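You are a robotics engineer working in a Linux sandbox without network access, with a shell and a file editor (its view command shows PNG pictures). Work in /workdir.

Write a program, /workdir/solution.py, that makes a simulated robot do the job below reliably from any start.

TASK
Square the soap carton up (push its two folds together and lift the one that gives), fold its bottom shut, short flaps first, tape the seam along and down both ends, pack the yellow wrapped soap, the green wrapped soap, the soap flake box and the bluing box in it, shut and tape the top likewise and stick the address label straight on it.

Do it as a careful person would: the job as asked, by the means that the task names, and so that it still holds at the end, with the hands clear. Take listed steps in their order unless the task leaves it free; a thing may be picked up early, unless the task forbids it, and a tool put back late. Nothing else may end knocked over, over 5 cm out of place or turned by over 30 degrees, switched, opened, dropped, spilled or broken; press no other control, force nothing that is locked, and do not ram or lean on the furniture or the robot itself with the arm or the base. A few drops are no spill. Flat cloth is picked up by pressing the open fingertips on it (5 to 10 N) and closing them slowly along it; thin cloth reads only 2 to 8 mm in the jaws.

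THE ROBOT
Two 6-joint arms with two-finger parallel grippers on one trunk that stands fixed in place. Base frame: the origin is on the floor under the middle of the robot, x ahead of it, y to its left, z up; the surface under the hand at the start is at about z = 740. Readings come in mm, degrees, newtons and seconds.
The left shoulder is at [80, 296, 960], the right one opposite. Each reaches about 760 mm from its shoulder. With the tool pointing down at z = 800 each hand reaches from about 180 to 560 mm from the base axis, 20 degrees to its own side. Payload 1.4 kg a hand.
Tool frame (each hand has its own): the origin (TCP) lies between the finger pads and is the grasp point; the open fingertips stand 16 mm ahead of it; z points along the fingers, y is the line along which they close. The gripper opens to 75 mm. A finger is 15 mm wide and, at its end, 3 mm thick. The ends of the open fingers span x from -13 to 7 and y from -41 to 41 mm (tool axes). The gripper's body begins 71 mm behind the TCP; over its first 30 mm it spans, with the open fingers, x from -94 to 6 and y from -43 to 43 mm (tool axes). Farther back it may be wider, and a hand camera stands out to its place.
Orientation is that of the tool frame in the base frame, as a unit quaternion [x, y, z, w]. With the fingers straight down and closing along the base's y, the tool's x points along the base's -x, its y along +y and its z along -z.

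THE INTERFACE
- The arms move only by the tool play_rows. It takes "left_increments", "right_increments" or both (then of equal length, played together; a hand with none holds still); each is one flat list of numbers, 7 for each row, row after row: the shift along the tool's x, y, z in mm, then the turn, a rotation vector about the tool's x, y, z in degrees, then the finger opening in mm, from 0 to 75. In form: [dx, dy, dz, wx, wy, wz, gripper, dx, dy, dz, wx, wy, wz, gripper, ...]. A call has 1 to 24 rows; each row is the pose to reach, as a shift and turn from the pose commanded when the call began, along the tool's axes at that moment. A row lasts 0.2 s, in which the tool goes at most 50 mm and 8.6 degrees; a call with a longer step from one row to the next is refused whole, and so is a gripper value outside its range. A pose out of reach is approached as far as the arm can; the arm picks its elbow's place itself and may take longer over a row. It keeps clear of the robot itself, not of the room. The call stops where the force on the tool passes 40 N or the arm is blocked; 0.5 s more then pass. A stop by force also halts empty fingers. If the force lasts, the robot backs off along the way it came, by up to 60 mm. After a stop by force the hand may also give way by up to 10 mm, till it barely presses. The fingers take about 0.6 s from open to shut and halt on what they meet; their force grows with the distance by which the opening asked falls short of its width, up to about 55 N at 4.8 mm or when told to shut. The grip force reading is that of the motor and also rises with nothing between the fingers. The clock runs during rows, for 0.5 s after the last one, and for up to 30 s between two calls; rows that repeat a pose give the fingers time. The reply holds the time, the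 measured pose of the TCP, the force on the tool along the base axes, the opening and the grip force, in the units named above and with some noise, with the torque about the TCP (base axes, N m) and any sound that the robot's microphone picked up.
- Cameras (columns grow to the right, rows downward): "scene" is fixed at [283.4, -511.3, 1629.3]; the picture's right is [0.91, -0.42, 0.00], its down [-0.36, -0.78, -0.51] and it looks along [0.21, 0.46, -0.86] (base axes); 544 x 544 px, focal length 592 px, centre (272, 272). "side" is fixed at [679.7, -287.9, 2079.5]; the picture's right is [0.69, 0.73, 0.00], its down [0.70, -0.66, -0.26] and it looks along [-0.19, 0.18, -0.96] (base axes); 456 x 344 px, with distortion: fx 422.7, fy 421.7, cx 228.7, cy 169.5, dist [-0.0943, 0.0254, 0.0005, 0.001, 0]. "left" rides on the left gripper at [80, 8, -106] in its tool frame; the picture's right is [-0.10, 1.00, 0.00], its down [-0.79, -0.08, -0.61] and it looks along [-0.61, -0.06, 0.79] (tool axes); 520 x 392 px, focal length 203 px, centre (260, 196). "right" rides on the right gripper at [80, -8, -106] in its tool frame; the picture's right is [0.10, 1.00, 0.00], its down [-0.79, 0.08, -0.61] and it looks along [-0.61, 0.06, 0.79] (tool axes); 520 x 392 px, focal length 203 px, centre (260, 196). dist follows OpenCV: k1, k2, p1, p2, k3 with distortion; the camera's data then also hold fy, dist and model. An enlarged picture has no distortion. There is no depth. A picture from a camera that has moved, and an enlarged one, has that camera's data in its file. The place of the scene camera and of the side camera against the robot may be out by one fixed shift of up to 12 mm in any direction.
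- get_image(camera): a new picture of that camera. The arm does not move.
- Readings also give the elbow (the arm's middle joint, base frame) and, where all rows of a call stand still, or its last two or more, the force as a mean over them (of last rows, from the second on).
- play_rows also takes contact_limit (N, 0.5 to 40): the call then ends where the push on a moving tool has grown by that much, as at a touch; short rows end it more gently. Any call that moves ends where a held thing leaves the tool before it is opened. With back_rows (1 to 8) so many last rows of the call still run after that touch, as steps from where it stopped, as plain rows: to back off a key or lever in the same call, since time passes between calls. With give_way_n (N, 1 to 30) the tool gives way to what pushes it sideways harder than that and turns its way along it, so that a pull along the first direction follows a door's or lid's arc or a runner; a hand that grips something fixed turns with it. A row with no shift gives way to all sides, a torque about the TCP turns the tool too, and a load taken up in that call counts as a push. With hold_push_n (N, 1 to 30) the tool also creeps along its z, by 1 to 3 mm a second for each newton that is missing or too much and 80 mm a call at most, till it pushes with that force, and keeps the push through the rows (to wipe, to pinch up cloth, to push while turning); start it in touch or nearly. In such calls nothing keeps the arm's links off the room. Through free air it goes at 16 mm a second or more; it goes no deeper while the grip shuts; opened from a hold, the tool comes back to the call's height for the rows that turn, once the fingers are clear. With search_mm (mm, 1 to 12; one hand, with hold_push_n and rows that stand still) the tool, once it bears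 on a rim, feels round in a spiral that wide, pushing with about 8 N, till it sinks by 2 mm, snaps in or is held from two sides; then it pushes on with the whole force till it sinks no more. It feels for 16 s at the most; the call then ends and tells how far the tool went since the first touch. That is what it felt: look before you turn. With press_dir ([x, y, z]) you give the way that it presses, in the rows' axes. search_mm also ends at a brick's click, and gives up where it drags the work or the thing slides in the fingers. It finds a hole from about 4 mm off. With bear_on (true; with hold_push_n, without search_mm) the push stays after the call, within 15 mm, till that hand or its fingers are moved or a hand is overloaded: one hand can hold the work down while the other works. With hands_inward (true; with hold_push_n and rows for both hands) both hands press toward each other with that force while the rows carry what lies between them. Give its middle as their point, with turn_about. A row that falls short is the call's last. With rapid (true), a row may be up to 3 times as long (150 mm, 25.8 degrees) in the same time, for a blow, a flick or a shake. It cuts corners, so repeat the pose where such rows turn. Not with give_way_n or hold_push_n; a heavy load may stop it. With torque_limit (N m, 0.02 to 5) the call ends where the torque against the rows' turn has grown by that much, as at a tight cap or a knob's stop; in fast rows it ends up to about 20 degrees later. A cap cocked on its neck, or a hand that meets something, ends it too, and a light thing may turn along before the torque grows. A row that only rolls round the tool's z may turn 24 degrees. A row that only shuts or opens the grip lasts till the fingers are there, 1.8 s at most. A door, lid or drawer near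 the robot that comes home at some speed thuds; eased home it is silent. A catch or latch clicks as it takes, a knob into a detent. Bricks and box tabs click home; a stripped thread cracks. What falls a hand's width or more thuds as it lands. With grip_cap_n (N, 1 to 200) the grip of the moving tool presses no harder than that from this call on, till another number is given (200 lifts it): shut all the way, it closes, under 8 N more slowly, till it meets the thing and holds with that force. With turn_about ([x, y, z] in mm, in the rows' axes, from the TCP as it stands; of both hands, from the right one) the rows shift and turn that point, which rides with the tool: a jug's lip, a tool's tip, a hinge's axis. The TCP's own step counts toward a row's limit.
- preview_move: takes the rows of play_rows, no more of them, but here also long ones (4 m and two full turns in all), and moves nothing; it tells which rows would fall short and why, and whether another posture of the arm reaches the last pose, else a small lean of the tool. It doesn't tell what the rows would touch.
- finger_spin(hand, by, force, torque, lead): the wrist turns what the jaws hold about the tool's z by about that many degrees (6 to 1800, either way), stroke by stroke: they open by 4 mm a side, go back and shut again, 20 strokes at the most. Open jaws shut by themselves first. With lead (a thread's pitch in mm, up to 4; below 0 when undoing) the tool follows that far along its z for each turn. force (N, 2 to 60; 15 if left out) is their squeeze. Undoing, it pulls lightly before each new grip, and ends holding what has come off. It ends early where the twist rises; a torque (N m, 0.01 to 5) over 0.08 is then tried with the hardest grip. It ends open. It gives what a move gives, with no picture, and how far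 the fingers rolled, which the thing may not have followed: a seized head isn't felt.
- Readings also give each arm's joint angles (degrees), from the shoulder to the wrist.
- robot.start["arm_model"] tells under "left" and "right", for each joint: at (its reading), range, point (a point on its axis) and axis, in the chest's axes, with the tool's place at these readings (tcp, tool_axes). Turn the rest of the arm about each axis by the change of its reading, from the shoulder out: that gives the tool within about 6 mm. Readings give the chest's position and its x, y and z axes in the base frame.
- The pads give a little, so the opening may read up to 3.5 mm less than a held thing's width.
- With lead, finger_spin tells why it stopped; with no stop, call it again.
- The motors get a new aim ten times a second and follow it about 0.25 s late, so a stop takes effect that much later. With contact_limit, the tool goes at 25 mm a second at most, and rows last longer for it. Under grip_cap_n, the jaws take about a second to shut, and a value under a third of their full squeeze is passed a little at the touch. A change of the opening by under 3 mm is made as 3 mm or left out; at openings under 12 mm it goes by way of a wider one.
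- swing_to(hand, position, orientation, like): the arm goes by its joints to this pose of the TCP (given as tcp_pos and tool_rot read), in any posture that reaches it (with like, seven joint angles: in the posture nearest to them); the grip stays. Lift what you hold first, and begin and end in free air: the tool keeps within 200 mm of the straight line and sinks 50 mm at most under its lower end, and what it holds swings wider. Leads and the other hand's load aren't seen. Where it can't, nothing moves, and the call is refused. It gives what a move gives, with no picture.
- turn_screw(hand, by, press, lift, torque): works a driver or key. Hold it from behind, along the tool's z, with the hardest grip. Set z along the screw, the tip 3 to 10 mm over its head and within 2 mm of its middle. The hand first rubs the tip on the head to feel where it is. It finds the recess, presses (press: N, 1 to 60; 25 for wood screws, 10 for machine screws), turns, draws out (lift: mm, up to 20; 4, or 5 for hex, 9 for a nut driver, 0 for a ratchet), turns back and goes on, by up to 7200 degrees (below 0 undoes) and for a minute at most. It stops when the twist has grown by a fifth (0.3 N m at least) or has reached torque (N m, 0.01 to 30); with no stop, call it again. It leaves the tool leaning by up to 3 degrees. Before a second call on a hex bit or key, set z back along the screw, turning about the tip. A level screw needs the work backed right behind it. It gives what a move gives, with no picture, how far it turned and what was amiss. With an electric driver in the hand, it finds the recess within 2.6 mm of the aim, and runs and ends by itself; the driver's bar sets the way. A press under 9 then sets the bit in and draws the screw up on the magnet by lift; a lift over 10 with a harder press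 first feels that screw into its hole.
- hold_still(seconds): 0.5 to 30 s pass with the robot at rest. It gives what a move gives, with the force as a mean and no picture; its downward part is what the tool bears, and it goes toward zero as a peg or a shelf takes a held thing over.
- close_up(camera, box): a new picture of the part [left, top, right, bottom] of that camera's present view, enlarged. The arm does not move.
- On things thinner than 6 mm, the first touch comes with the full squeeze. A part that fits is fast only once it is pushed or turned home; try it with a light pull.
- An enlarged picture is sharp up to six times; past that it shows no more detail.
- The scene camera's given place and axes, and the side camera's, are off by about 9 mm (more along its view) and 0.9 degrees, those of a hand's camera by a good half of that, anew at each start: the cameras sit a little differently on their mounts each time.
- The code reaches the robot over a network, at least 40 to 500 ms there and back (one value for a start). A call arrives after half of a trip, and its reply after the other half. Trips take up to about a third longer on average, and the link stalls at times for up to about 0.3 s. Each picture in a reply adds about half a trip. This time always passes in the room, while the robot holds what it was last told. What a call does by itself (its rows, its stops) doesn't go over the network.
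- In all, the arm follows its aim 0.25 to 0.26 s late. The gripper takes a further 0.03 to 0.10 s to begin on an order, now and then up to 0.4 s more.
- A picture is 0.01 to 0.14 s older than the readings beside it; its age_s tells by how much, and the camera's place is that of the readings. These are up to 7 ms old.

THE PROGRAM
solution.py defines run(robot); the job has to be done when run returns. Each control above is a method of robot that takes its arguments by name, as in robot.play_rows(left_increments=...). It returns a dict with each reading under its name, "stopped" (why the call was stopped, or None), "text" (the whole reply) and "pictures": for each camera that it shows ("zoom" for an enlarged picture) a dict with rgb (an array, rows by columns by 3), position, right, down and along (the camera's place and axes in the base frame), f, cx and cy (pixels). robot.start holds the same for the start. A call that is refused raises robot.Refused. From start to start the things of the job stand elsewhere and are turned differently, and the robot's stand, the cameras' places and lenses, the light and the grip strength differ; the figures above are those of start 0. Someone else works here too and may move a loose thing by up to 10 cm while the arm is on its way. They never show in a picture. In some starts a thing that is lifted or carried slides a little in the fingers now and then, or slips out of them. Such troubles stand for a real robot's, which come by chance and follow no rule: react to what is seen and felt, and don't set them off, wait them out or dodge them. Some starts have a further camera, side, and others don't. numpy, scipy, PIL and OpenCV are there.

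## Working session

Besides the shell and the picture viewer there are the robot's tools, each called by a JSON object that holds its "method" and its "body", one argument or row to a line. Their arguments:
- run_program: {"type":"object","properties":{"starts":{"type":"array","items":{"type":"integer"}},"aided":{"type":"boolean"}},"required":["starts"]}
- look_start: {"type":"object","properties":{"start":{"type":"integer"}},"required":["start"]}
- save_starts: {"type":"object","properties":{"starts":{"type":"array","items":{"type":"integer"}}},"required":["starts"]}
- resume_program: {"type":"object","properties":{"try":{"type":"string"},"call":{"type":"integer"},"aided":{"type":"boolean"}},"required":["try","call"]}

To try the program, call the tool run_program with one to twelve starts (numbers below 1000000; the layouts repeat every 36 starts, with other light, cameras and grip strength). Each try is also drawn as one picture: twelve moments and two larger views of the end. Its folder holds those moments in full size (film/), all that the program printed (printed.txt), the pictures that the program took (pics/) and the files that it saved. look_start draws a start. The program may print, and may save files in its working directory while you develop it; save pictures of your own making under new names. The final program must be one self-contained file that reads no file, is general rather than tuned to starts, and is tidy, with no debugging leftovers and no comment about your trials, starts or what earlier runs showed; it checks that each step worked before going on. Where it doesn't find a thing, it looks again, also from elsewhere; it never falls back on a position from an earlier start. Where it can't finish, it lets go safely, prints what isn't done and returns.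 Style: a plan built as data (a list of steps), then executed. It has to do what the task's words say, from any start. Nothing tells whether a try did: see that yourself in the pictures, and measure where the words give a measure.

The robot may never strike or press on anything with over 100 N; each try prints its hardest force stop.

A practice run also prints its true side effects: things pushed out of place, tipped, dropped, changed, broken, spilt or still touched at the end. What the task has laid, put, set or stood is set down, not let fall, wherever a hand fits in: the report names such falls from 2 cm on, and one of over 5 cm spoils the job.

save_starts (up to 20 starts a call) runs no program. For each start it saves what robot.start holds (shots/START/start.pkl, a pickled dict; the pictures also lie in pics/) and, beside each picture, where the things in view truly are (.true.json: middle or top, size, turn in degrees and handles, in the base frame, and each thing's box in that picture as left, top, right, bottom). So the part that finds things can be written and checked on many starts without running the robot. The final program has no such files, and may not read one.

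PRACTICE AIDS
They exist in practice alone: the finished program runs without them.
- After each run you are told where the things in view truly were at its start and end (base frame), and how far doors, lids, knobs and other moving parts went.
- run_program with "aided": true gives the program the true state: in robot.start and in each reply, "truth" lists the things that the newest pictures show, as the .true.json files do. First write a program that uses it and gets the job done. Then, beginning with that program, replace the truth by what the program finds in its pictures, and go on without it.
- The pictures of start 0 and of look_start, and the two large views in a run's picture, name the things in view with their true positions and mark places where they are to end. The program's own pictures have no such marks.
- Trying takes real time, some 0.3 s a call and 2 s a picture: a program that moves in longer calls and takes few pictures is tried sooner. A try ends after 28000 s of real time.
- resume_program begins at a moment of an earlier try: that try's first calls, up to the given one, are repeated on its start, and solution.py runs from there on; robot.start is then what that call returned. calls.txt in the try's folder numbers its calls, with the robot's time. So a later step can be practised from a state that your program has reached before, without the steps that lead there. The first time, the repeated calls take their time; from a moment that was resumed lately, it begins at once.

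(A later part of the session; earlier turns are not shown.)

```bash
cd /workdir && cat src/c_calib.py src/d_rig.py
```

```text
# ---------------------------------------------------------------- pictures

class View:
    """A picture with the pose of its camera (axes: right, down, along)."""

    def __init__(self, picture, camera, pose=None):
        self.rgb, self.camera = picture["rgb"], camera
        self.f, self.centre = picture["f"], vec(picture["cx"], picture["cy"])
        axes = np.column_stack([picture[k] for k in ("right", "down", "along")])
        self.told = Pose(picture["position"], Rotation.from_matrix(axes).as_matrix())
        self.pose = pose or self.told
        self.free = np.ones(self.rgb.shape[:2], np.uint8)

    def project(self, points):
        """Array indices (column, row) of points; those behind the camera land far outside."""
        local = (np.asarray(points, float) - self.pose.p) @ self.pose.R
        depth = local[..., 2:]
        pixels = self.centre - 0.5 + self.f * local[..., :2] / np.maximum(depth, 5)
        return np.where(depth > 5, pixels, -1e4)

    def rays(self, pixels):
        flat = (np.asarray(pixels, float) + 0.5 - self.centre) / self.f
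        return np.concatenate([flat, np.ones_like(flat[..., :1])], -1) @ self.pose.R.T

    def on_level(self, pixels, z):
        rays = self.rays(pixels)
        return self.pose.p + rays * (z - self.pose.p[2]) / np.minimum(rays[..., 2:], -1e-3)

    def sample(self, image, points, smooth=cv2.INTER_LINEAR):
        """Values of an image of this view at a two-dimensional array of points."""
        pixels = np.clip(self.project(points), -1e4, 1e4).astype(np.float32)
        return cv2.remap(image, pixels[..., 0], pixels[..., 1], smooth)

    def sees(self, points):
        return self.sample(self.free, points, cv2.INTER_NEAREST) > 0


def level_grid(xs, ys, z):
    x, y = np.meshgrid(xs, ys, indexing="ij")
    return np.stack([x, y, np.full_like(x, z)], -1)


# ---------------------------------------------------------------- self-calibration

FINGERTIPS = np.array([[7, -39.8, 15.7], [7, 39.8, 15.7]])
GRIPPER_OUTLINE = ([[85, 290], [120, 225], [192, 155], [224, 160], [224, 290]],
                   [[296, 290], [296, 160], [328, 155], [400, 225], [445, 290]],
                   [[85, 258], [445, 258], [440, 340], [410, 392], [110, 392], [85, 340]])


def find_fingertips(views):
    """Pixels of both open fingertips: they are the part that is colourless in every view."""
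    colour = np.percentile([v.rgb[140:230].astype(np.float32) @ vec(1.5, 0, -1) for v in views], 70, axis=0)
    colour = cv2.resize(colour.astype(np.float32), None, fx=4, fy=4, interpolation=cv2.INTER_CUBIC)
    tips = []
    for first, last in ((170, 245), (275, 350)):
        part = colour[:, 4 * first:4 * last]
        dark = part < (np.percentile(part[-80:], 15) + np.median(part[:80])) / 2
        labels = cv2.connectedComponents(dark.astype(np.uint8))[1]
        rows, columns = np.nonzero(labels == np.bincount(labels[-1][labels[-1] > 0]).argmax())
        top = rows.min()
        tips.append([first + (columns[rows < top + 10].mean() + 0.5) / 4, 140 + top / 4])
    return np.array(tips) - 0.5


def table_features(view, step=1.5):
    """SIFT features of the view as seen from straight above: pixels, places, descriptors."""
    xs, ys = np.arange(140, 860, step), np.arange(-660, 480, step)
    grid = level_grid(xs, ys, TABLE + 18)
    grey = view.sample(cv2.cvtColor(view.rgb, cv2.COLOR_RGB2GRAY), grid, cv2.INTER_CUBIC)
    sharp = (grid - view.pose.p) @ view.pose.R[:, 2] < 2.8 * view.f
    usable = cv2.erode((view.sees(grid) & sharp).astype(np.uint8), np.ones((11, 11)))
    sift = cv2.SIFT_create(contrastThreshold=0.008, edgeThreshold=12)
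    keys = {k.pt: k for k in sift.detect(grey, usable)}.values()
    keys = sorted(keys, key=lambda k: -k.response)[:1100]
    for key in keys:
        key.angle = 0
    keys, looks = sift.compute(grey, keys)
    if len(keys) < 20:
        return None
    cells = np.array([k.pt for k in keys]) - 0.25
    places = grid[0, 0] + step * np.column_stack([cells[:, 1], cells[:, 0], 0 * cells[:, 0]])
    return view.project(places), places, np.sqrt(looks / (looks.sum(1, keepdims=True) + 1e-6))


def match_features(view_a, a, view_b, b):
    """Index pairs of features that look alike, lie near each other and fit one camera motion."""
    distance = 2 - 2 * a[2] @ b[2].T
    rows = np.arange(len(distance))
    best = distance.argmin(1)
    first, mutual = distance[rows, best], distance.argmin(0)[best] == rows
    distance[rows, best] = 9
    near = np.linalg.norm(a[1] - b[1][best], axis=1) < 140
    rows = rows[mutual & near & (first < 0.7 * distance.min(1)) & (first < 0.28)]
    if len(rows) < 10:
        return []
    flat_a = (a[0][rows] - view_a.centre) / view_a.f
    flat_b = (b[0][best[rows]] - view_b.centre) / view_b.f
    fits = cv2.findEssentialMat(flat_a, flat_b, np.eye(3), cv2.RANSAC, 0.99, 0.006, 200)[1]
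    if fits is None or fits.sum() < 10:
        return []
    return [(i, best[i]) for i in rows[fits[:, 0] > 0]]


def feature_tracks(views):
    """Points seen in several views: for each sighting its view, point and pixel; first guesses."""
    found = [table_features(view) for view in views]
    parent = {}

    def root(key):
        while parent.setdefault(key, key) != key:
            key = parent[key]
        return key

    for i, a in enumerate(found):
        for j, b in enumerate(found[:i]):
            if a and b:
                for m, n in match_features(views[i], a, views[j], b):
                    parent[root((i, m))] = root((j, n))
    groups = {}
    for key in list(parent):
        groups.setdefault(root(key), []).append(key)
    groups = [g for g in groups.values() if len({i for i, _ in g}) == len(g)]
    sightings = [(i, n, *found[i][0][m]) for n, g in enumerate(groups) for i, m in g]
    points = np.array([np.mean([found[i][1][m] for i, m in g], 0) for g in groups])
    table = np.array(sightings)
    return table[:, 0].astype(int), table[:, 1].astype(int), table[:, 2:], points


def table_points(points, spread):
    """Which of the well-measured points lie in the lowest plane that holds many of them."""
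    sure = (spread < 4) & (np.abs(points[:, 2] - TABLE) < 30)
    x, y, z = (points - vec(420, -100, TABLE)).T
    best, most = sure & False, 0
    for slope_x in np.arange(-0.03, 0.031, 0.005):
        for slope_y in np.arange(-0.02, 0.021, 0.004):
            height = z - slope_x * x - slope_y * y
            above = height[sure] - np.arange(-16, 16)[:, None]
            score = np.exp(-(above / 2) ** 2).sum(1) - ((above < -4) & (above > -16)).sum(1)
            if score.max() > most:
                best, most = sure & (np.abs(height - score.argmax() + 16) < 3), score.max()
    return best


def bundle_adjust(views, tracks, pose_of, prior, count):
    """Fits parameters and points to the sightings. pose_of(i) gives the indices of the
    parameters of view i and its pose as a function of them; prior(x) gives further residuals."""
    seen_in, seen, pixels, points = tracks
    x, points = np.zeros(count), points.copy()
    focal = np.array([v.f for v in views])[seen_in, None]
    centre = np.array([v.centre - 0.5 for v in views])[seen_in]
    on_table = np.zeros(len(points), bool)
    for scale in (20, 20, 8, 8, 4, 2, 2, 1, 1, 0.8, 0.8, 0.7, 0.7, 0.7):
        poses, slopes = [], np.zeros((len(views), 6, count))
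        for i in range(len(views)):
            indices, pose_at = pose_of(i)
            poses.append(pose_at(x[indices]))
            for k, nudge in zip(indices, 0.01 * np.eye(len(indices))):
                moved = pose_at(x[indices] + nudge)
                spin = moved.R @ poses[i].R.T
                slopes[i, :, k] = 100 * np.r_[moved.p - poses[i].p, spin[2, 1], spin[0, 2], spin[1, 0]]
        axes = np.array([p.R for p in poses])[seen_in]
        offset = points[seen] - np.array([p.p for p in poses])[seen_in]
        local = np.einsum("nji,nj->ni", axes, offset)
        depth = np.maximum(local[:, 2:], 20)
        miss = centre + focal * local[:, :2] / depth - pixels
        weight = 1 / (1 + (miss ** 2).sum(1, keepdims=True) / scale ** 2) ** 0.75 / max(0.6, scale / 2)
        lens = np.concatenate([np.tile(np.eye(2), (len(miss), 1, 1)), -(local[:, :2] / depth)[..., None]], 2)
        by_point = (weight * focal / depth)[..., None] * lens @ axes.transpose(0, 2, 1)
        by_x = np.concatenate([-by_point, np.cross(by_point, offset[:, None])], 2) @ slopes[seen_in]
        both = np.concatenate([by_point, by_x, (weight * miss)[..., None]], 2)
        sums = np.zeros((len(points), 3, 4 + count))
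        np.add.at(sums, seen, by_point.transpose(0, 2, 1) @ both)
        hold = 1 / np.where(on_table, 3.0, 30.0 if scale > 3 else 200.0) ** 2
        sums[:, :, :3] += 1e-6 * np.eye(3)
        sums[:, 2, 2] += hold
        sums[:, 2, -1] += hold * (points[:, 2] - TABLE - 18 * ~on_table)
        solved = np.linalg.solve(sums[:, :, :3], sums[:, :, 3:])
        rows = both[:, :, 3:].reshape(-1, count + 1)
        normal = rows.T @ rows - sums[:, :, 3:].reshape(-1, count + 1).T @ solved.reshape(-1, count + 1)
        extra = prior(x)
        extra = np.column_stack([100 * (prior(x + d) - extra) for d in 0.01 * np.eye(count)] + [extra])
        normal += extra.T @ extra
        step = -np.linalg.solve(normal[:count, :count], normal[:count, -1])
        x += step
        points -= solved[:, :, :-1] @ step + solved[:, :, -1]
        spread = np.sqrt(np.linalg.inv(sums[:, :, :3])[:, 2, 2])
        if scale == 0.8:
            on_table = table_points(points, spread)
    return x, points, spread, np.linalg.norm(miss, axis=1)


def nudged(pose, change):
    return Pose(pose.p + change[:3], turn(change[3:6]) @ pose.R)


def calibrate(views, mounts):
    """Joint offsets, camera mounts and the scene camera's pose from views of the table.
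    Hand views carry their joint readings as .joints; mounts are the cameras' nominal poses."""
    tips = {h: find_fingertips([v for v in views if v.camera == h]) for h in HANDS}
    lens = {v.camera: v for v in views}
    first = {"left": 0, "right": 12, "scene": 24}
    count = 30 + 6 * len(views)
    spread = np.r_[[1, 1, 1, 3, 3, 3, 3.5, 3.5, 3.5, 0.35, 0.35, 0.35] * 2, [9] * 3, [0.7] * 3,
                   [0.1, 0.04, 0.04, 0.08, 0.15, 0.15] * len(views)]

    def pose_of(i):
        view = views[i]
        start = first[view.camera]
        if view.camera == "scene":
            return np.arange(start, start + 6), lambda x: nudged(view.told, x)
        joints = view.joints + sag(view.joints)
        return (np.r_[start:start + 12, 30 + 6 * i:36 + 6 * i],
                lambda x: forward(view.camera, joints + x[:6] + x[12:]) @ nudged(mounts[view.camera], x[6:12]))

    def tip_misses(hand, x):
        local = nudged(mounts[hand], x[first[hand] + 6:first[hand] + 12]).inv()(FINGERTIPS)
        return (lens[hand].centre - 0.5 + lens[hand].f * local[:, :2] / local[:, 2:] - tips[hand]).ravel()

    def prior(x):
        return np.concatenate([x / spread] + [tip_misses(h, x) / 0.5 for h in HANDS])

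    tracks = feature_tracks(views)
    x, points, depth_spread, miss = bundle_adjust(views, tracks, pose_of, prior, count)
    for i, view in enumerate(views):
        indices, pose_at = pose_of(i)
        view.pose = pose_at(x[indices])
    good = {c: sum(int(np.sum((tracks[0] == i) & (miss < 1))) for i, v in enumerate(views) if v.camera == c)
            for c in first}
    return dict(offsets={h: x[first[h]:first[h] + 6] for h in HANDS},
                mounts={h: nudged(mounts[h], x[first[h] + 6:first[h] + 12]) for h in HANDS},
                scene=x[24:30], good=good, points=points[depth_spread < 3], x=x,
                tips=[tip_misses(h, x) for h in HANDS], miss=np.median(miss))

# ---------------------------------------------------------------- moving

class Trouble(Exception):
    """A step did not work out."""


def in_steps(start, goals, step, spin):
    """Rows of poses, by hand, through the goals, no more than step mm and spin degrees apart."""
    rows = []
    for goal in goals:
        far, turned = np.max([start[h].gap(goal[h]) for h in goal], axis=0)
        count = max(1, int(np.ceil(max(far / step, turned / spin) - 1e-6)))
        rows += [{h: start[h].towards(goal[h], (i + 1) / count) for h in goal} for i in range(count)]
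        start = goal
    return rows


class Rig:
    """The robot in true coordinates: corrects readings and commands by the calibration."""

    def __init__(self, robot):
        self.robot, self.reply = robot, robot.start
        self.offsets = {h: np.zeros(6) for h in HANDS}
        self.scene_shift = np.zeros(6)
        self.told = {h: self.read(h) for h in HANDS}
        self.aim = {h: self.pose(h) for h in HANDS}
        self.lead = {h: np.zeros(6) for h in HANDS}
        self.led = {h: inverse(h, self.aim[h]) for h in HANDS}
        self.grip = {h: float(np.clip(round(self.opening(h)), 0, 75)) for h in HANDS}
        self.nominal_mounts = {h: Pose((80, -8 * SIDE[h], -106), tool_axes(
            (-0.6097, 0.0597 * SIDE[h], 0.7902), (0.0974 * SIDE[h], 0.9953, 0))) for h in HANDS}
        self.mounts = dict(self.nominal_mounts)
        self.held = {h: np.zeros((0, 4)) for h in HANDS}
        self.unsure = set()

    def read(self, hand):
        return Pose(self.reply[hand + "_tcp_pos"], Rotation.from_quat(self.reply[hand + "_tool_rot"]).as_matrix())

    def opening(self, hand):
        return self.reply[hand + "_opening"]

    def force(self, hand):
        return np.array(self.reply.get(hand + "_mean force", self.reply[hand + "_ft_force"]), float)

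    def to_true(self, hand, pose):
        q = inverse(hand, pose)
        return forward(hand, q + sag(q) + self.offsets[hand])

    def pose(self, hand):
        return self.to_true(hand, self.read(hand))

    def room(self, hand, pose):
        """Degrees that the joints have left to their ends at this pose."""
        q = inverse(hand, pose) - self.offsets[hand]
        return min((q - SAFE_RANGE[:, 0]).min(), (SAFE_RANGE[:, 1] - q).min())

    def adopt(self, calibration):
        self.offsets, self.mounts = calibration["offsets"], calibration["mounts"]
        self.scene_shift = calibration["scene"]
        self.aim = {h: forward(h, self.led[h] + self.offsets[h]) for h in HANDS}

    def look(self, camera, box=None):
        if box is None:
            picture = self.robot.get_image(camera=camera)["pictures"][camera]
        else:
            picture = self.robot.close_up(camera=camera, box=[int(v) for v in box])["pictures"]["zoom"]
        view = View(picture, camera)
        if camera == "scene":
            view.pose = nudged(view.told, self.scene_shift)
            return view
        tool = view.told @ self.nominal_mounts[camera].inv()
        view.joints = inverse(camera, tool)
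        view.tool = self.to_true(camera, tool)
        view.pose = view.tool @ self.mounts[camera]
        if box is None:
            for outline in GRIPPER_OUTLINE:
                cv2.fillPoly(view.free, [np.array(outline)], 0)
        return view

    def command(self, hand, pose):
        """The pose to ask for, with the joints led on by as much as their friction holds them back."""
        q = inverse(hand, pose) - self.offsets[hand]
        self.lead[hand] = np.clip(self.lead[hand] + 2.5 * (q - self.led[hand]), -FRICTION, FRICTION)
        self.led[hand] = q
        return forward(hand, np.clip(q - sag(q) + self.lead[hand], SAFE_RANGE[:, 0], SAFE_RANGE[:, 1]))

    def follow(self, paths, grips=None, step=35.0, spin=7.0, rest=0, **options):
        """Leads one or both hands through lists of poses in step; returns why it stopped, or None."""
        grips = {h: float((grips or {}).get(h, self.grip[h])) for h in paths}
        goals = [{h: path[min(k, len(path) - 1)] for h, path in paths.items()}
                 for k in range(max(len(path) for path in paths.values()))]
        goals = in_steps(self.aim, goals, step, spin)
        rows = in_steps(self.told, [{h: self.command(h, goal[h]) for h in paths} for goal in goals], 49.5, 8.5)
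        rows += [rows[-1]] * rest
        self.grip.update(grips)
        for first in range(0, len(rows), 24):
            chunk, increments = rows[first:first + 24], {}
            for h in paths:
                shifts = [self.told[h].inv() @ row[h] for row in chunk]
                increments[h + "_increments"] = [float(v) for s in shifts for v in (*s.p, *turn_of(s.R), grips[h])]
            self.reply = self.robot.play_rows(**increments, **options)
            short = re.search(r"(\w+) hand out of reach.*?row (\d+)", self.reply["text"])
            stopped = self.reply["stopped"] or short and short[0]
            if stopped: log('STOP', [l for l in self.reply["text"].split(chr(10)) if not l.startswith(('left_', 'right_', 'chest', 'time')) and 'allow a turn' not in l])  # DEV
            for h in paths:
                self.told[h], self.aim[h] = chunk[int(short[2]) - 1 if short else -1][h], goals[-1][h]
                if stopped:
                    self.aim[h] = self.to_true(h, self.told[h])
                if self.reply["stopped"] or short and short[1] == h:
                    self.told[h], self.aim[h] = self.read(h), self.pose(h)
                    self.unsure.add(h)
            if stopped:
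                return stopped
        return None

    def resync(self, hand):
        """In free air: sets the commanded pose anew, which a call that ended early leaves in doubt."""
        self.aim[hand] = self.pose(hand)
        self.told[hand] = told = self.command(hand, self.aim[hand])
        self.reply = self.robot.swing_to(hand=hand, position=told.p.tolist(), like=self.reply[hand + "_joint angles"],
                                         orientation=Rotation.from_matrix(told.R).as_quat().tolist())
        self.unsure.discard(hand)

    def go(self, hand, *poses, grip=None, **options):
        return self.follow({hand: poses}, None if grip is None else {hand: grip}, **options)

    def joint_path(self, hand, goal, start=None):
        """Poses on the way to a goal along a straight line in joint space."""
        a, b = inverse(hand, start or self.aim[hand]), inverse(hand, goal)
        count = int(np.abs(b - a).max() / 3) + 1
        fine = [forward(hand, a + (b - a) * i / count) for i in range(count + 1)]
        path = [fine[0]]
        for pose, after in zip(fine[1:], fine[2:]):
            far, turned = path[-1].gap(after)
            if far > 44 or turned > 7.8:
                path.append(pose)
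        return path[1:] + [goal]

    def set_grip(self, hand, grip, rest=3, **options):
        return self.go(hand, self.aim[hand], grip=grip, rest=rest, **options)

    def settle(self, hand, goal, within=1.5, tries=3):
        """Moves the command on until the hand itself stands at the goal."""
        for _ in range(tries):
            at = self.pose(hand)
            far, turned = at.gap(goal)
            if far < within and turned < within:
                break
            aim = self.aim[hand]
            self.go(hand, Pose(aim.p + 0.9 * (goal.p - at.p), turn(0.9 * turn_of(goal.R @ at.R.T)) @ aim.R), rest=1)


SURVEY = {"left": [(12, 5, 104, 66, 90, 10), (12, 8, 100, 62, 112, -55), (40, -2, 108, 62, 116, -80),
                   (20, 22, 80, 48, 80, -75), (8, 8, 116, 42, 56, 40), (20, 18, 86, 76, 72, 85)],
          "right": [(6, 5, 104, 66, 90, 5), (-12, 8, 100, 62, 112, -62), (14, -2, 108, 62, 118, -100),
                    (20, 22, 80, 48, 80, -75), (8, 8, 116, 42, 56, 40), (20, 18, 86, 76, 72, 85)]}


def survey(rig):
    """Both hands look at the table from several postures; calibrates from these views."""
    views = []
    for k in range(6):
        rig.follow({h: rig.joint_path(h, forward(h, SURVEY[h][k])) for h in HANDS}, {h: 75 for h in HANDS},
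                   step=45, spin=8, rest=2)
        views += [rig.look(h) for h in HANDS]
        if k == 1:
            views.append(rig.look("scene"))
    calibration = calibrate(views, rig.nominal_mounts)
    rig.adopt(calibration)
    return views, calibration
```

```bash
cd /workdir && cat src/e_plan.py src/f_carton.py src/g_gun.py; cat mk last dev/lib.py
```

```text
# ---------------------------------------------------------------- choosing postures

class Stance:
    """Poses of one or both hands at one moment, with the work that their tips may touch."""

    def __init__(self, poses, work=(), openings=None, held=()):
        self.poses, self.work, self.openings, self.held = poses, list(work), openings or {}, held


COMFORT = vec(10, 10, 14, 10, 10, 12)


def strain(rig, stance, obstacles):
    """How far joints and clearances fall short of what is comfortable; all zero if they don't."""
    parts, bodies = [], []
    for hand, pose in stance.poses.items():
        q, opening = inverse(hand, pose), stance.openings.get(hand, 0)
        parts.append(1.5 * (COMFORT - np.minimum(q - SAFE_RANGE[:, 0], SAFE_RANGE[:, 1] - q)))
        bodies.append(hand_balls(hand, pose, opening, q))
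        behind_tips = np.linalg.norm(gripper_balls(opening)[:, [0, 2]] - (0, 15), axis=1)
        wanted = np.r_[np.clip(0.2 * behind_tips - 3, -3, 12), np.full(9, 15)]
        parts.append(wanted - clearances(bodies[-1], stance.work + [TABLE_TOP]))
        parts.append(14 - clearances(bodies[-1], obstacles + ROBOT))
    if len(stance.held):
        parts.append(10 - clearances(stance.held, obstacles + ROBOT))
        bodies[-1] = np.vstack([bodies[-1], stance.held])
    if len(bodies) == 2:
        parts.append(25 - balls_apart(*bodies))
    return np.maximum(np.concatenate(parts), 0)


def minimise(residuals, x, rounds=14, longest=1.5):
    """Damped Gauss-Newton steps on the sum of squares; gives the numbers and their residuals."""
    now, damping = residuals(x), 1.0
    for _ in range(rounds):
        slopes = np.array([residuals(x + d) - now for d in 0.02 * np.eye(len(x))]).T / 0.02
        for _ in range(5):
            step = np.linalg.solve(slopes.T @ slopes + damping * np.eye(len(x)), -slopes.T @ now)
            step *= min(1.0, longest / (np.abs(step).max() + 1e-9))
            after = residuals(x + step)
            if after @ after < now @ now:
                break
            damping, longest = 5 * damping, 0.6 * np.abs(step).max()
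        else:
            break
        gain, x, now, damping = now @ now - after @ after, x + step, after, damping / 3
        if gain < 0.3 + 0.01 * (now @ now):
            break
    return x, now


def tune(rig, stances_of, usual, leeway, obstacles=(), starts=()):
    """The numbers near the usual ones for which all stances are comfortable, and the worst strain left."""
    usual, leeway, best = np.array(usual, float), np.array(leeway, float), None

    def residuals(x):
        return np.concatenate([2 * x] + [strain(rig, s, list(obstacles)) for s in stances_of(usual + leeway * x)])

    for first in (usual, *starts):
        x, left = minimise(residuals, (np.array(first) - usual) / leeway)
        if best is None or left @ left < best[0]:
            best = left @ left, usual + leeway * x, left[len(x):].max()
        if best[2] < 3:
            break
    return best[1:]


def leaning(frame, toward, left, spin):
    """Fingers down in a frame, the hand spun about them and then leant along its x and y."""
    return frame.R @ turn((-left, toward, 0)) @ rz(spin) @ DOWN


# ---------------------------------------------------------------- ways through free air

class Space:
    """Tells which joint angles of one arm keep clear of blocks and of the other arm."""

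    def __init__(self, rig, hand, blocks, other, opening, held):
        self.hand, self.blocks, self.other = hand, list(blocks) + ROBOT + [TABLE_TOP], other
        self.opening, self.held = opening, held
        self.low, self.high = (SAFE_RANGE + rig.offsets[hand][:, None] + (2, -2)).T
        self.ends = []

    def balls(self, q):
        pose = forward(self.hand, q)
        return np.vstack([hand_balls(self.hand, pose, self.opening, q), placed(pose, self.held)])

    def room(self, q):
        balls = self.balls(q)
        return min(clearances(balls, self.blocks).min(), balls_apart(balls, self.other).min() - 8)

    def free(self, q):
        """Well clear, or near an end of the way and no closer to things than that end is."""
        return self.room(q) >= min([22] + [room - 1.5 + 0.7 * np.abs(q - end).max() for end, room in self.ends])

    def open_between(self, a, b):
        count = int(np.abs((b - a) * JOINT_REACH).sum() / 14) + 2
        return all(self.free(a + (b - a) * share) for share in (0.5 + 0.618 * np.arange(count)) % 1)

    def way(self, start, goal):
        """Joint angles from start to goal, by way of as few and as near postures as can be found."""
        self.ends = [(q, self.room(q)) for q in (start, goal)]
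        if self.open_between(start, goal):
            return [start, goal]
        random = np.random.default_rng(0)
        trees = [[start]], [[goal]]
        for k in range(1500):
            mine, theirs = trees[k % 2], trees[1 - k % 2]
            stem = mine[random.integers(len(mine))]
            spread = random.choice([4, 10, 20]) * vec(0.7, 0.7, 0.7, 1.2, 1.2, 1.5)
            share = random.choice([0, 0.3, 0.5])
            q = np.clip(stem[-1] + share * (theirs[0][0] - stem[-1]) + random.normal(0, spread), self.low, self.high)
            if self.free(q) and self.open_between(stem[-1], q):
                mine.append(stem + [q])
                for branch in sorted(theirs, key=lambda b: np.abs(b[-1] - q).sum())[:2]:
                    if self.open_between(q, branch[-1]):
                        return self.shortened((mine[-1] + branch[::-1])[::1 - 2 * (k % 2)])
        raise Trouble(f"no free way for the {self.hand} hand")

    def shortened(self, way):
        for _ in range(3):
            for i in range(len(way) - 2, 0, -1):
                if self.open_between(way[i - 1], way[i + 1]):
                    del way[i]
                    continue
                nearer = 0.6 * way[i] + 0.2 * (way[i - 1] + way[i + 1])
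                if self.free(nearer) and all(self.open_between(nearer, way[j]) for j in (i - 1, i + 1)):
                    way[i] = nearer
        return way


JOINT_REACH = vec(6, 6, 5, 4, 3, 2)


def row_joints(hand, way, step):
    """Joint angles along a way, one row of motion apart."""
    rows = [way[0]]
    for a, b in zip(way, way[1:]):
        count = int(np.abs(b - a).max() / 0.8) + 1
        fine = [a + (b - a) * (i + 1) / count for i in range(count)]
        for q in fine[:-1]:
            far, turned = forward(hand, rows[-1]).gap(forward(hand, q))
            if far > 0.8 * step or turned > step / 7:
                rows.append(q)
        rows.append(b)
    return rows


def travel(rig, goals, blocks, grips=None, step=44.0, rest=0):
    """Takes one or both hands through free air to their goals, together where that is safe."""
    grips = grips or {}
    for hand in rig.unsure & set(goals):
        rig.resync(hand)
    at = {h: inverse(h, rig.pose(h) if h not in goals else rig.aim[h]) for h in HANDS}
    spaces = {h: Space(rig, h, blocks, None, max(rig.grip[h], grips.get(h, 0)), rig.held[h]) for h in HANDS}
    ends = {h: inverse(h, goal) for h, goal in goals.items()}
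    order = sorted(goals, key=lambda h: -balls_apart(spaces[h].balls(ends[h]), spaces[OTHER[h]].balls(at[OTHER[h]])).min())
    rows = {}
    for hand in order:
        if rig.room(hand, goals[hand]) < -2:
            raise Trouble(f"out of reach for the {hand} hand")
        spaces[hand].other = spaces[OTHER[hand]].balls(at[OTHER[hand]])
        rows[hand] = row_joints(hand, spaces[hand].way(at[hand], ends[hand]), step)
        at[hand] = ends[hand]
    if len(order) == 2:
        first, second = order
        for wait in range(0, len(rows[first]) + 3, 3):
            later = rows[second][:1] * wait + rows[second]
            pairs = [(rows[first][min(k, len(rows[first]) - 1)], q) for k, q in enumerate(later + later[-1:] * len(rows[first]))]
            if all(balls_apart(spaces[first].balls(a), spaces[second].balls(b)).min() > 25 for a, b in pairs):
                break
        rows[second] = later
    stopped = rig.follow({h: [forward(h, q) for q in rows[h][1:]] for h in rows}, grips, step=49, spin=8.4, rest=rest)
    if stopped:
        raise Trouble(f"stopped on the way: {stopped}")

# ---------------------------------------------------------------- the carton

BOARD, FLAP = 3.5, 86.0
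HALF_LENGTH, HALF_WIDTH, SHORT_HINGE, LONG_HINGE = 121.75, 86.75, 47.0, 50.5
FLAPS = {"left": (0, 1), "right": (0, -1), "far": (1, 0), "near": (-1, 0)}


def flap_frame(box, flap, angle):
    """Frame on the hinge of an upper flap: x out of its outer face, z up the flap. box is the frame
    of the standing carton: in the middle of its walls, y along the seam to the left, z up."""
    x, y = FLAPS[flap]
    return box @ Pose((x * HALF_WIDTH, y * HALF_LENGTH, LONG_HINGE if x else SHORT_HINGE),
                      rz(heading((x, y))) @ ry(-angle))


def carton_blocks(box, angles, solid=True):
    """The standing carton as blocks: its walls down to the table, and the upper flaps at these angles."""
    depth = box.p[2] - TABLE
    blocks = [Block(flap_frame(box, f, a) @ Pose((0, 0, FLAP / 2)), (BOARD, 233 if FLAPS[f][0] else 163, FLAP))
              for f, a in angles.items()]
    if solid:
        return blocks + [Block(box @ Pose((0, 0, (SHORT_HINGE - depth) / 2)), (177, 247, SHORT_HINGE + depth))]
    return blocks + [Block(flap_frame(box, f, 0) @ Pose((0, 0, -(depth + 50) / 2)),
                           (BOARD, 247 if FLAPS[f][0] else 177, depth + 50)) for f in FLAPS]


def fingertip(axes, normal, opening=0.0, side=0):
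    """The point of a fingertip, in the tool frame, that meets a face with this outward normal."""
    return vec(0.5, side * (opening / 2 + 1), 13.5) - vec(6.5, 1.5, 2.5) * np.tanh(3 * axes.T @ normal)


def touching(axes, point, normal, gap=0.0, opening=0.0, side=0):
    return Pose(point + gap * normal - axes @ fingertip(axes, normal, opening, side), axes)


def on_flap(box, flap, angle, radius, along, axes, gap=0.0, opening=0.0, side=0):
    """The hand with a fingertip on the outer face of a flap; along counts toward the box's x or y."""
    frame = flap_frame(box, flap, angle)
    point = frame((BOARD / 2, 0, radius)) + along * box.R[:, 1 if FLAPS[flap][0] else 0]
    return touching(axes, point, frame.R[:, 0], gap, opening, side)


def flap_push(box, flap, angle, radius):
    """The force that a flap takes, this far from its hinge, on its way to being shut."""
    moment = (290 if FLAPS[flap][0] else 205) * min(1.0, 0.1 + angle / 60)
    return -moment / radius * flap_frame(box, flap, angle).R[:, 0]


def blend(x, at, knots):
    """Numbers between rows of x, which hold at the knots."""
    return np.array([np.interp(at, knots, column) for column in np.reshape(x, (len(knots), -1)).T])

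# ---------------------------------------------------------------- the tape gun

# Its frame: origin in the roller, x from the handle toward the roller, z up as it lies on the table.
ROLLER, ROLL, HANDLE_Y, GUN_WEIGHT, GUN_MIDDLE = 12.0, vec(-106, 58, 0), 36.0, 4.5, vec(-125, 50, 0)
GUN_BALLS = np.array([[0, 0, z, 12] for z in (-17, 0, 17)] + [[-11, 20, z, 6] for z in (-20, 0, 20)]
                     + [[ROLL[0] + 40 * cos(a), ROLL[1] + 40 * sin(a), z, 16] for a in range(0, 360, 40) for z in (-14, 14)]
                     + [[x, HANDLE_Y, z, 13] for x in (-180, -215, -250, -284) for z in (-13, 13)]
                     + [[x, 8, -24, 6] for x in (-30, -60, -90)], float)


def gun_grasp(back, tilt, flipped):
    """The hand on the handle, in the gun's frame; flipped, its camera looks from over the roll."""
    return Pose((-back, HANDLE_Y, -4), ry(-tilt) @ DOWN @ rz(180 * flipped))


def gun_at(box, along, height, rise):
    """The gun over the seam: roller at this place against the carton's top, handle raised by rise."""
    x = vec(0, -cos(rise), -sin(rise))
    return box @ Pose((0, along, LONG_HINGE + BOARD / 2 + height), np.column_stack([x, np.cross((-1, 0, 0), x), (-1, 0, 0)]))
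#!/bin/sh
cd /workdir; cat src/[a-y]_*.py dev/dbg.py "$@" > solution.py; python3 -m py_compile solution.py; date +%T
#!/bin/bash
# usage: last cols size pattern n [start]
cd /workdir; date +%T; R=$(ls -d runs/*_start${5:-*} | tail -1); echo $R; cut -c1-220 $R/log.txt | tail -${N:-60}
[ -n "$1" ] && python3 dev/tile.py $1 $2 $(ls $R/pics/*.png | grep -E "$3" | sort | tail -$4)
exit 0
import glob, os
os.chdir('/workdir/dev')
for f in sorted(glob.glob('/workdir/src/[a-y]_*.py')) + ['/workdir/dev/dbg.py']:
    exec(compile(open(f).read(), f, 'exec'))
os.chdir('/workdir')
def log(*a): print(*a)
def save(img, name='t'): cv2.imwrite(f'/workdir/dev/{name}.png', img[..., ::-1])
def grid_of(ims, cols):
    h = max(i.shape[0] for i in ims); w = max(i.shape[1] for i in ims)
    ims = [np.pad(i, ((0, h - i.shape[0]), (0, w - i.shape[1]), (0, 0))) for i in ims]
    ims += [np.zeros_like(ims[0])] * (-len(ims) % cols)
    return np.vstack([np.hstack(ims[i:i + cols]) for i in range(0, len(ims), cols)])
class R0: offsets={h:np.zeros(6) for h in HANDS}
def why(stances,obstacles=[]):
    for i,s in enumerate(stances):
        for h,p in s.poses.items():
            q=inverse(h,p); B=hand_balls(h,p,s.openings.get(h,0),q)
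            c=clearances(B,s.work+[TABLE_TOP]); d=clearances(B,list(obstacles)+ROBOT); n=len(FINGER_BALLS)*2
            print('   ',i,h[0],np.round(q).astype(int),'finger %.0f body %.0f(%d) obst %.0f(%d)'%(c[20:n].min(),c[n:].min(),c[n:].argmin(),d.min(),d.argmin()-n),'strain %.1f'%strain(R0,s,list(obstacles)).max())
```

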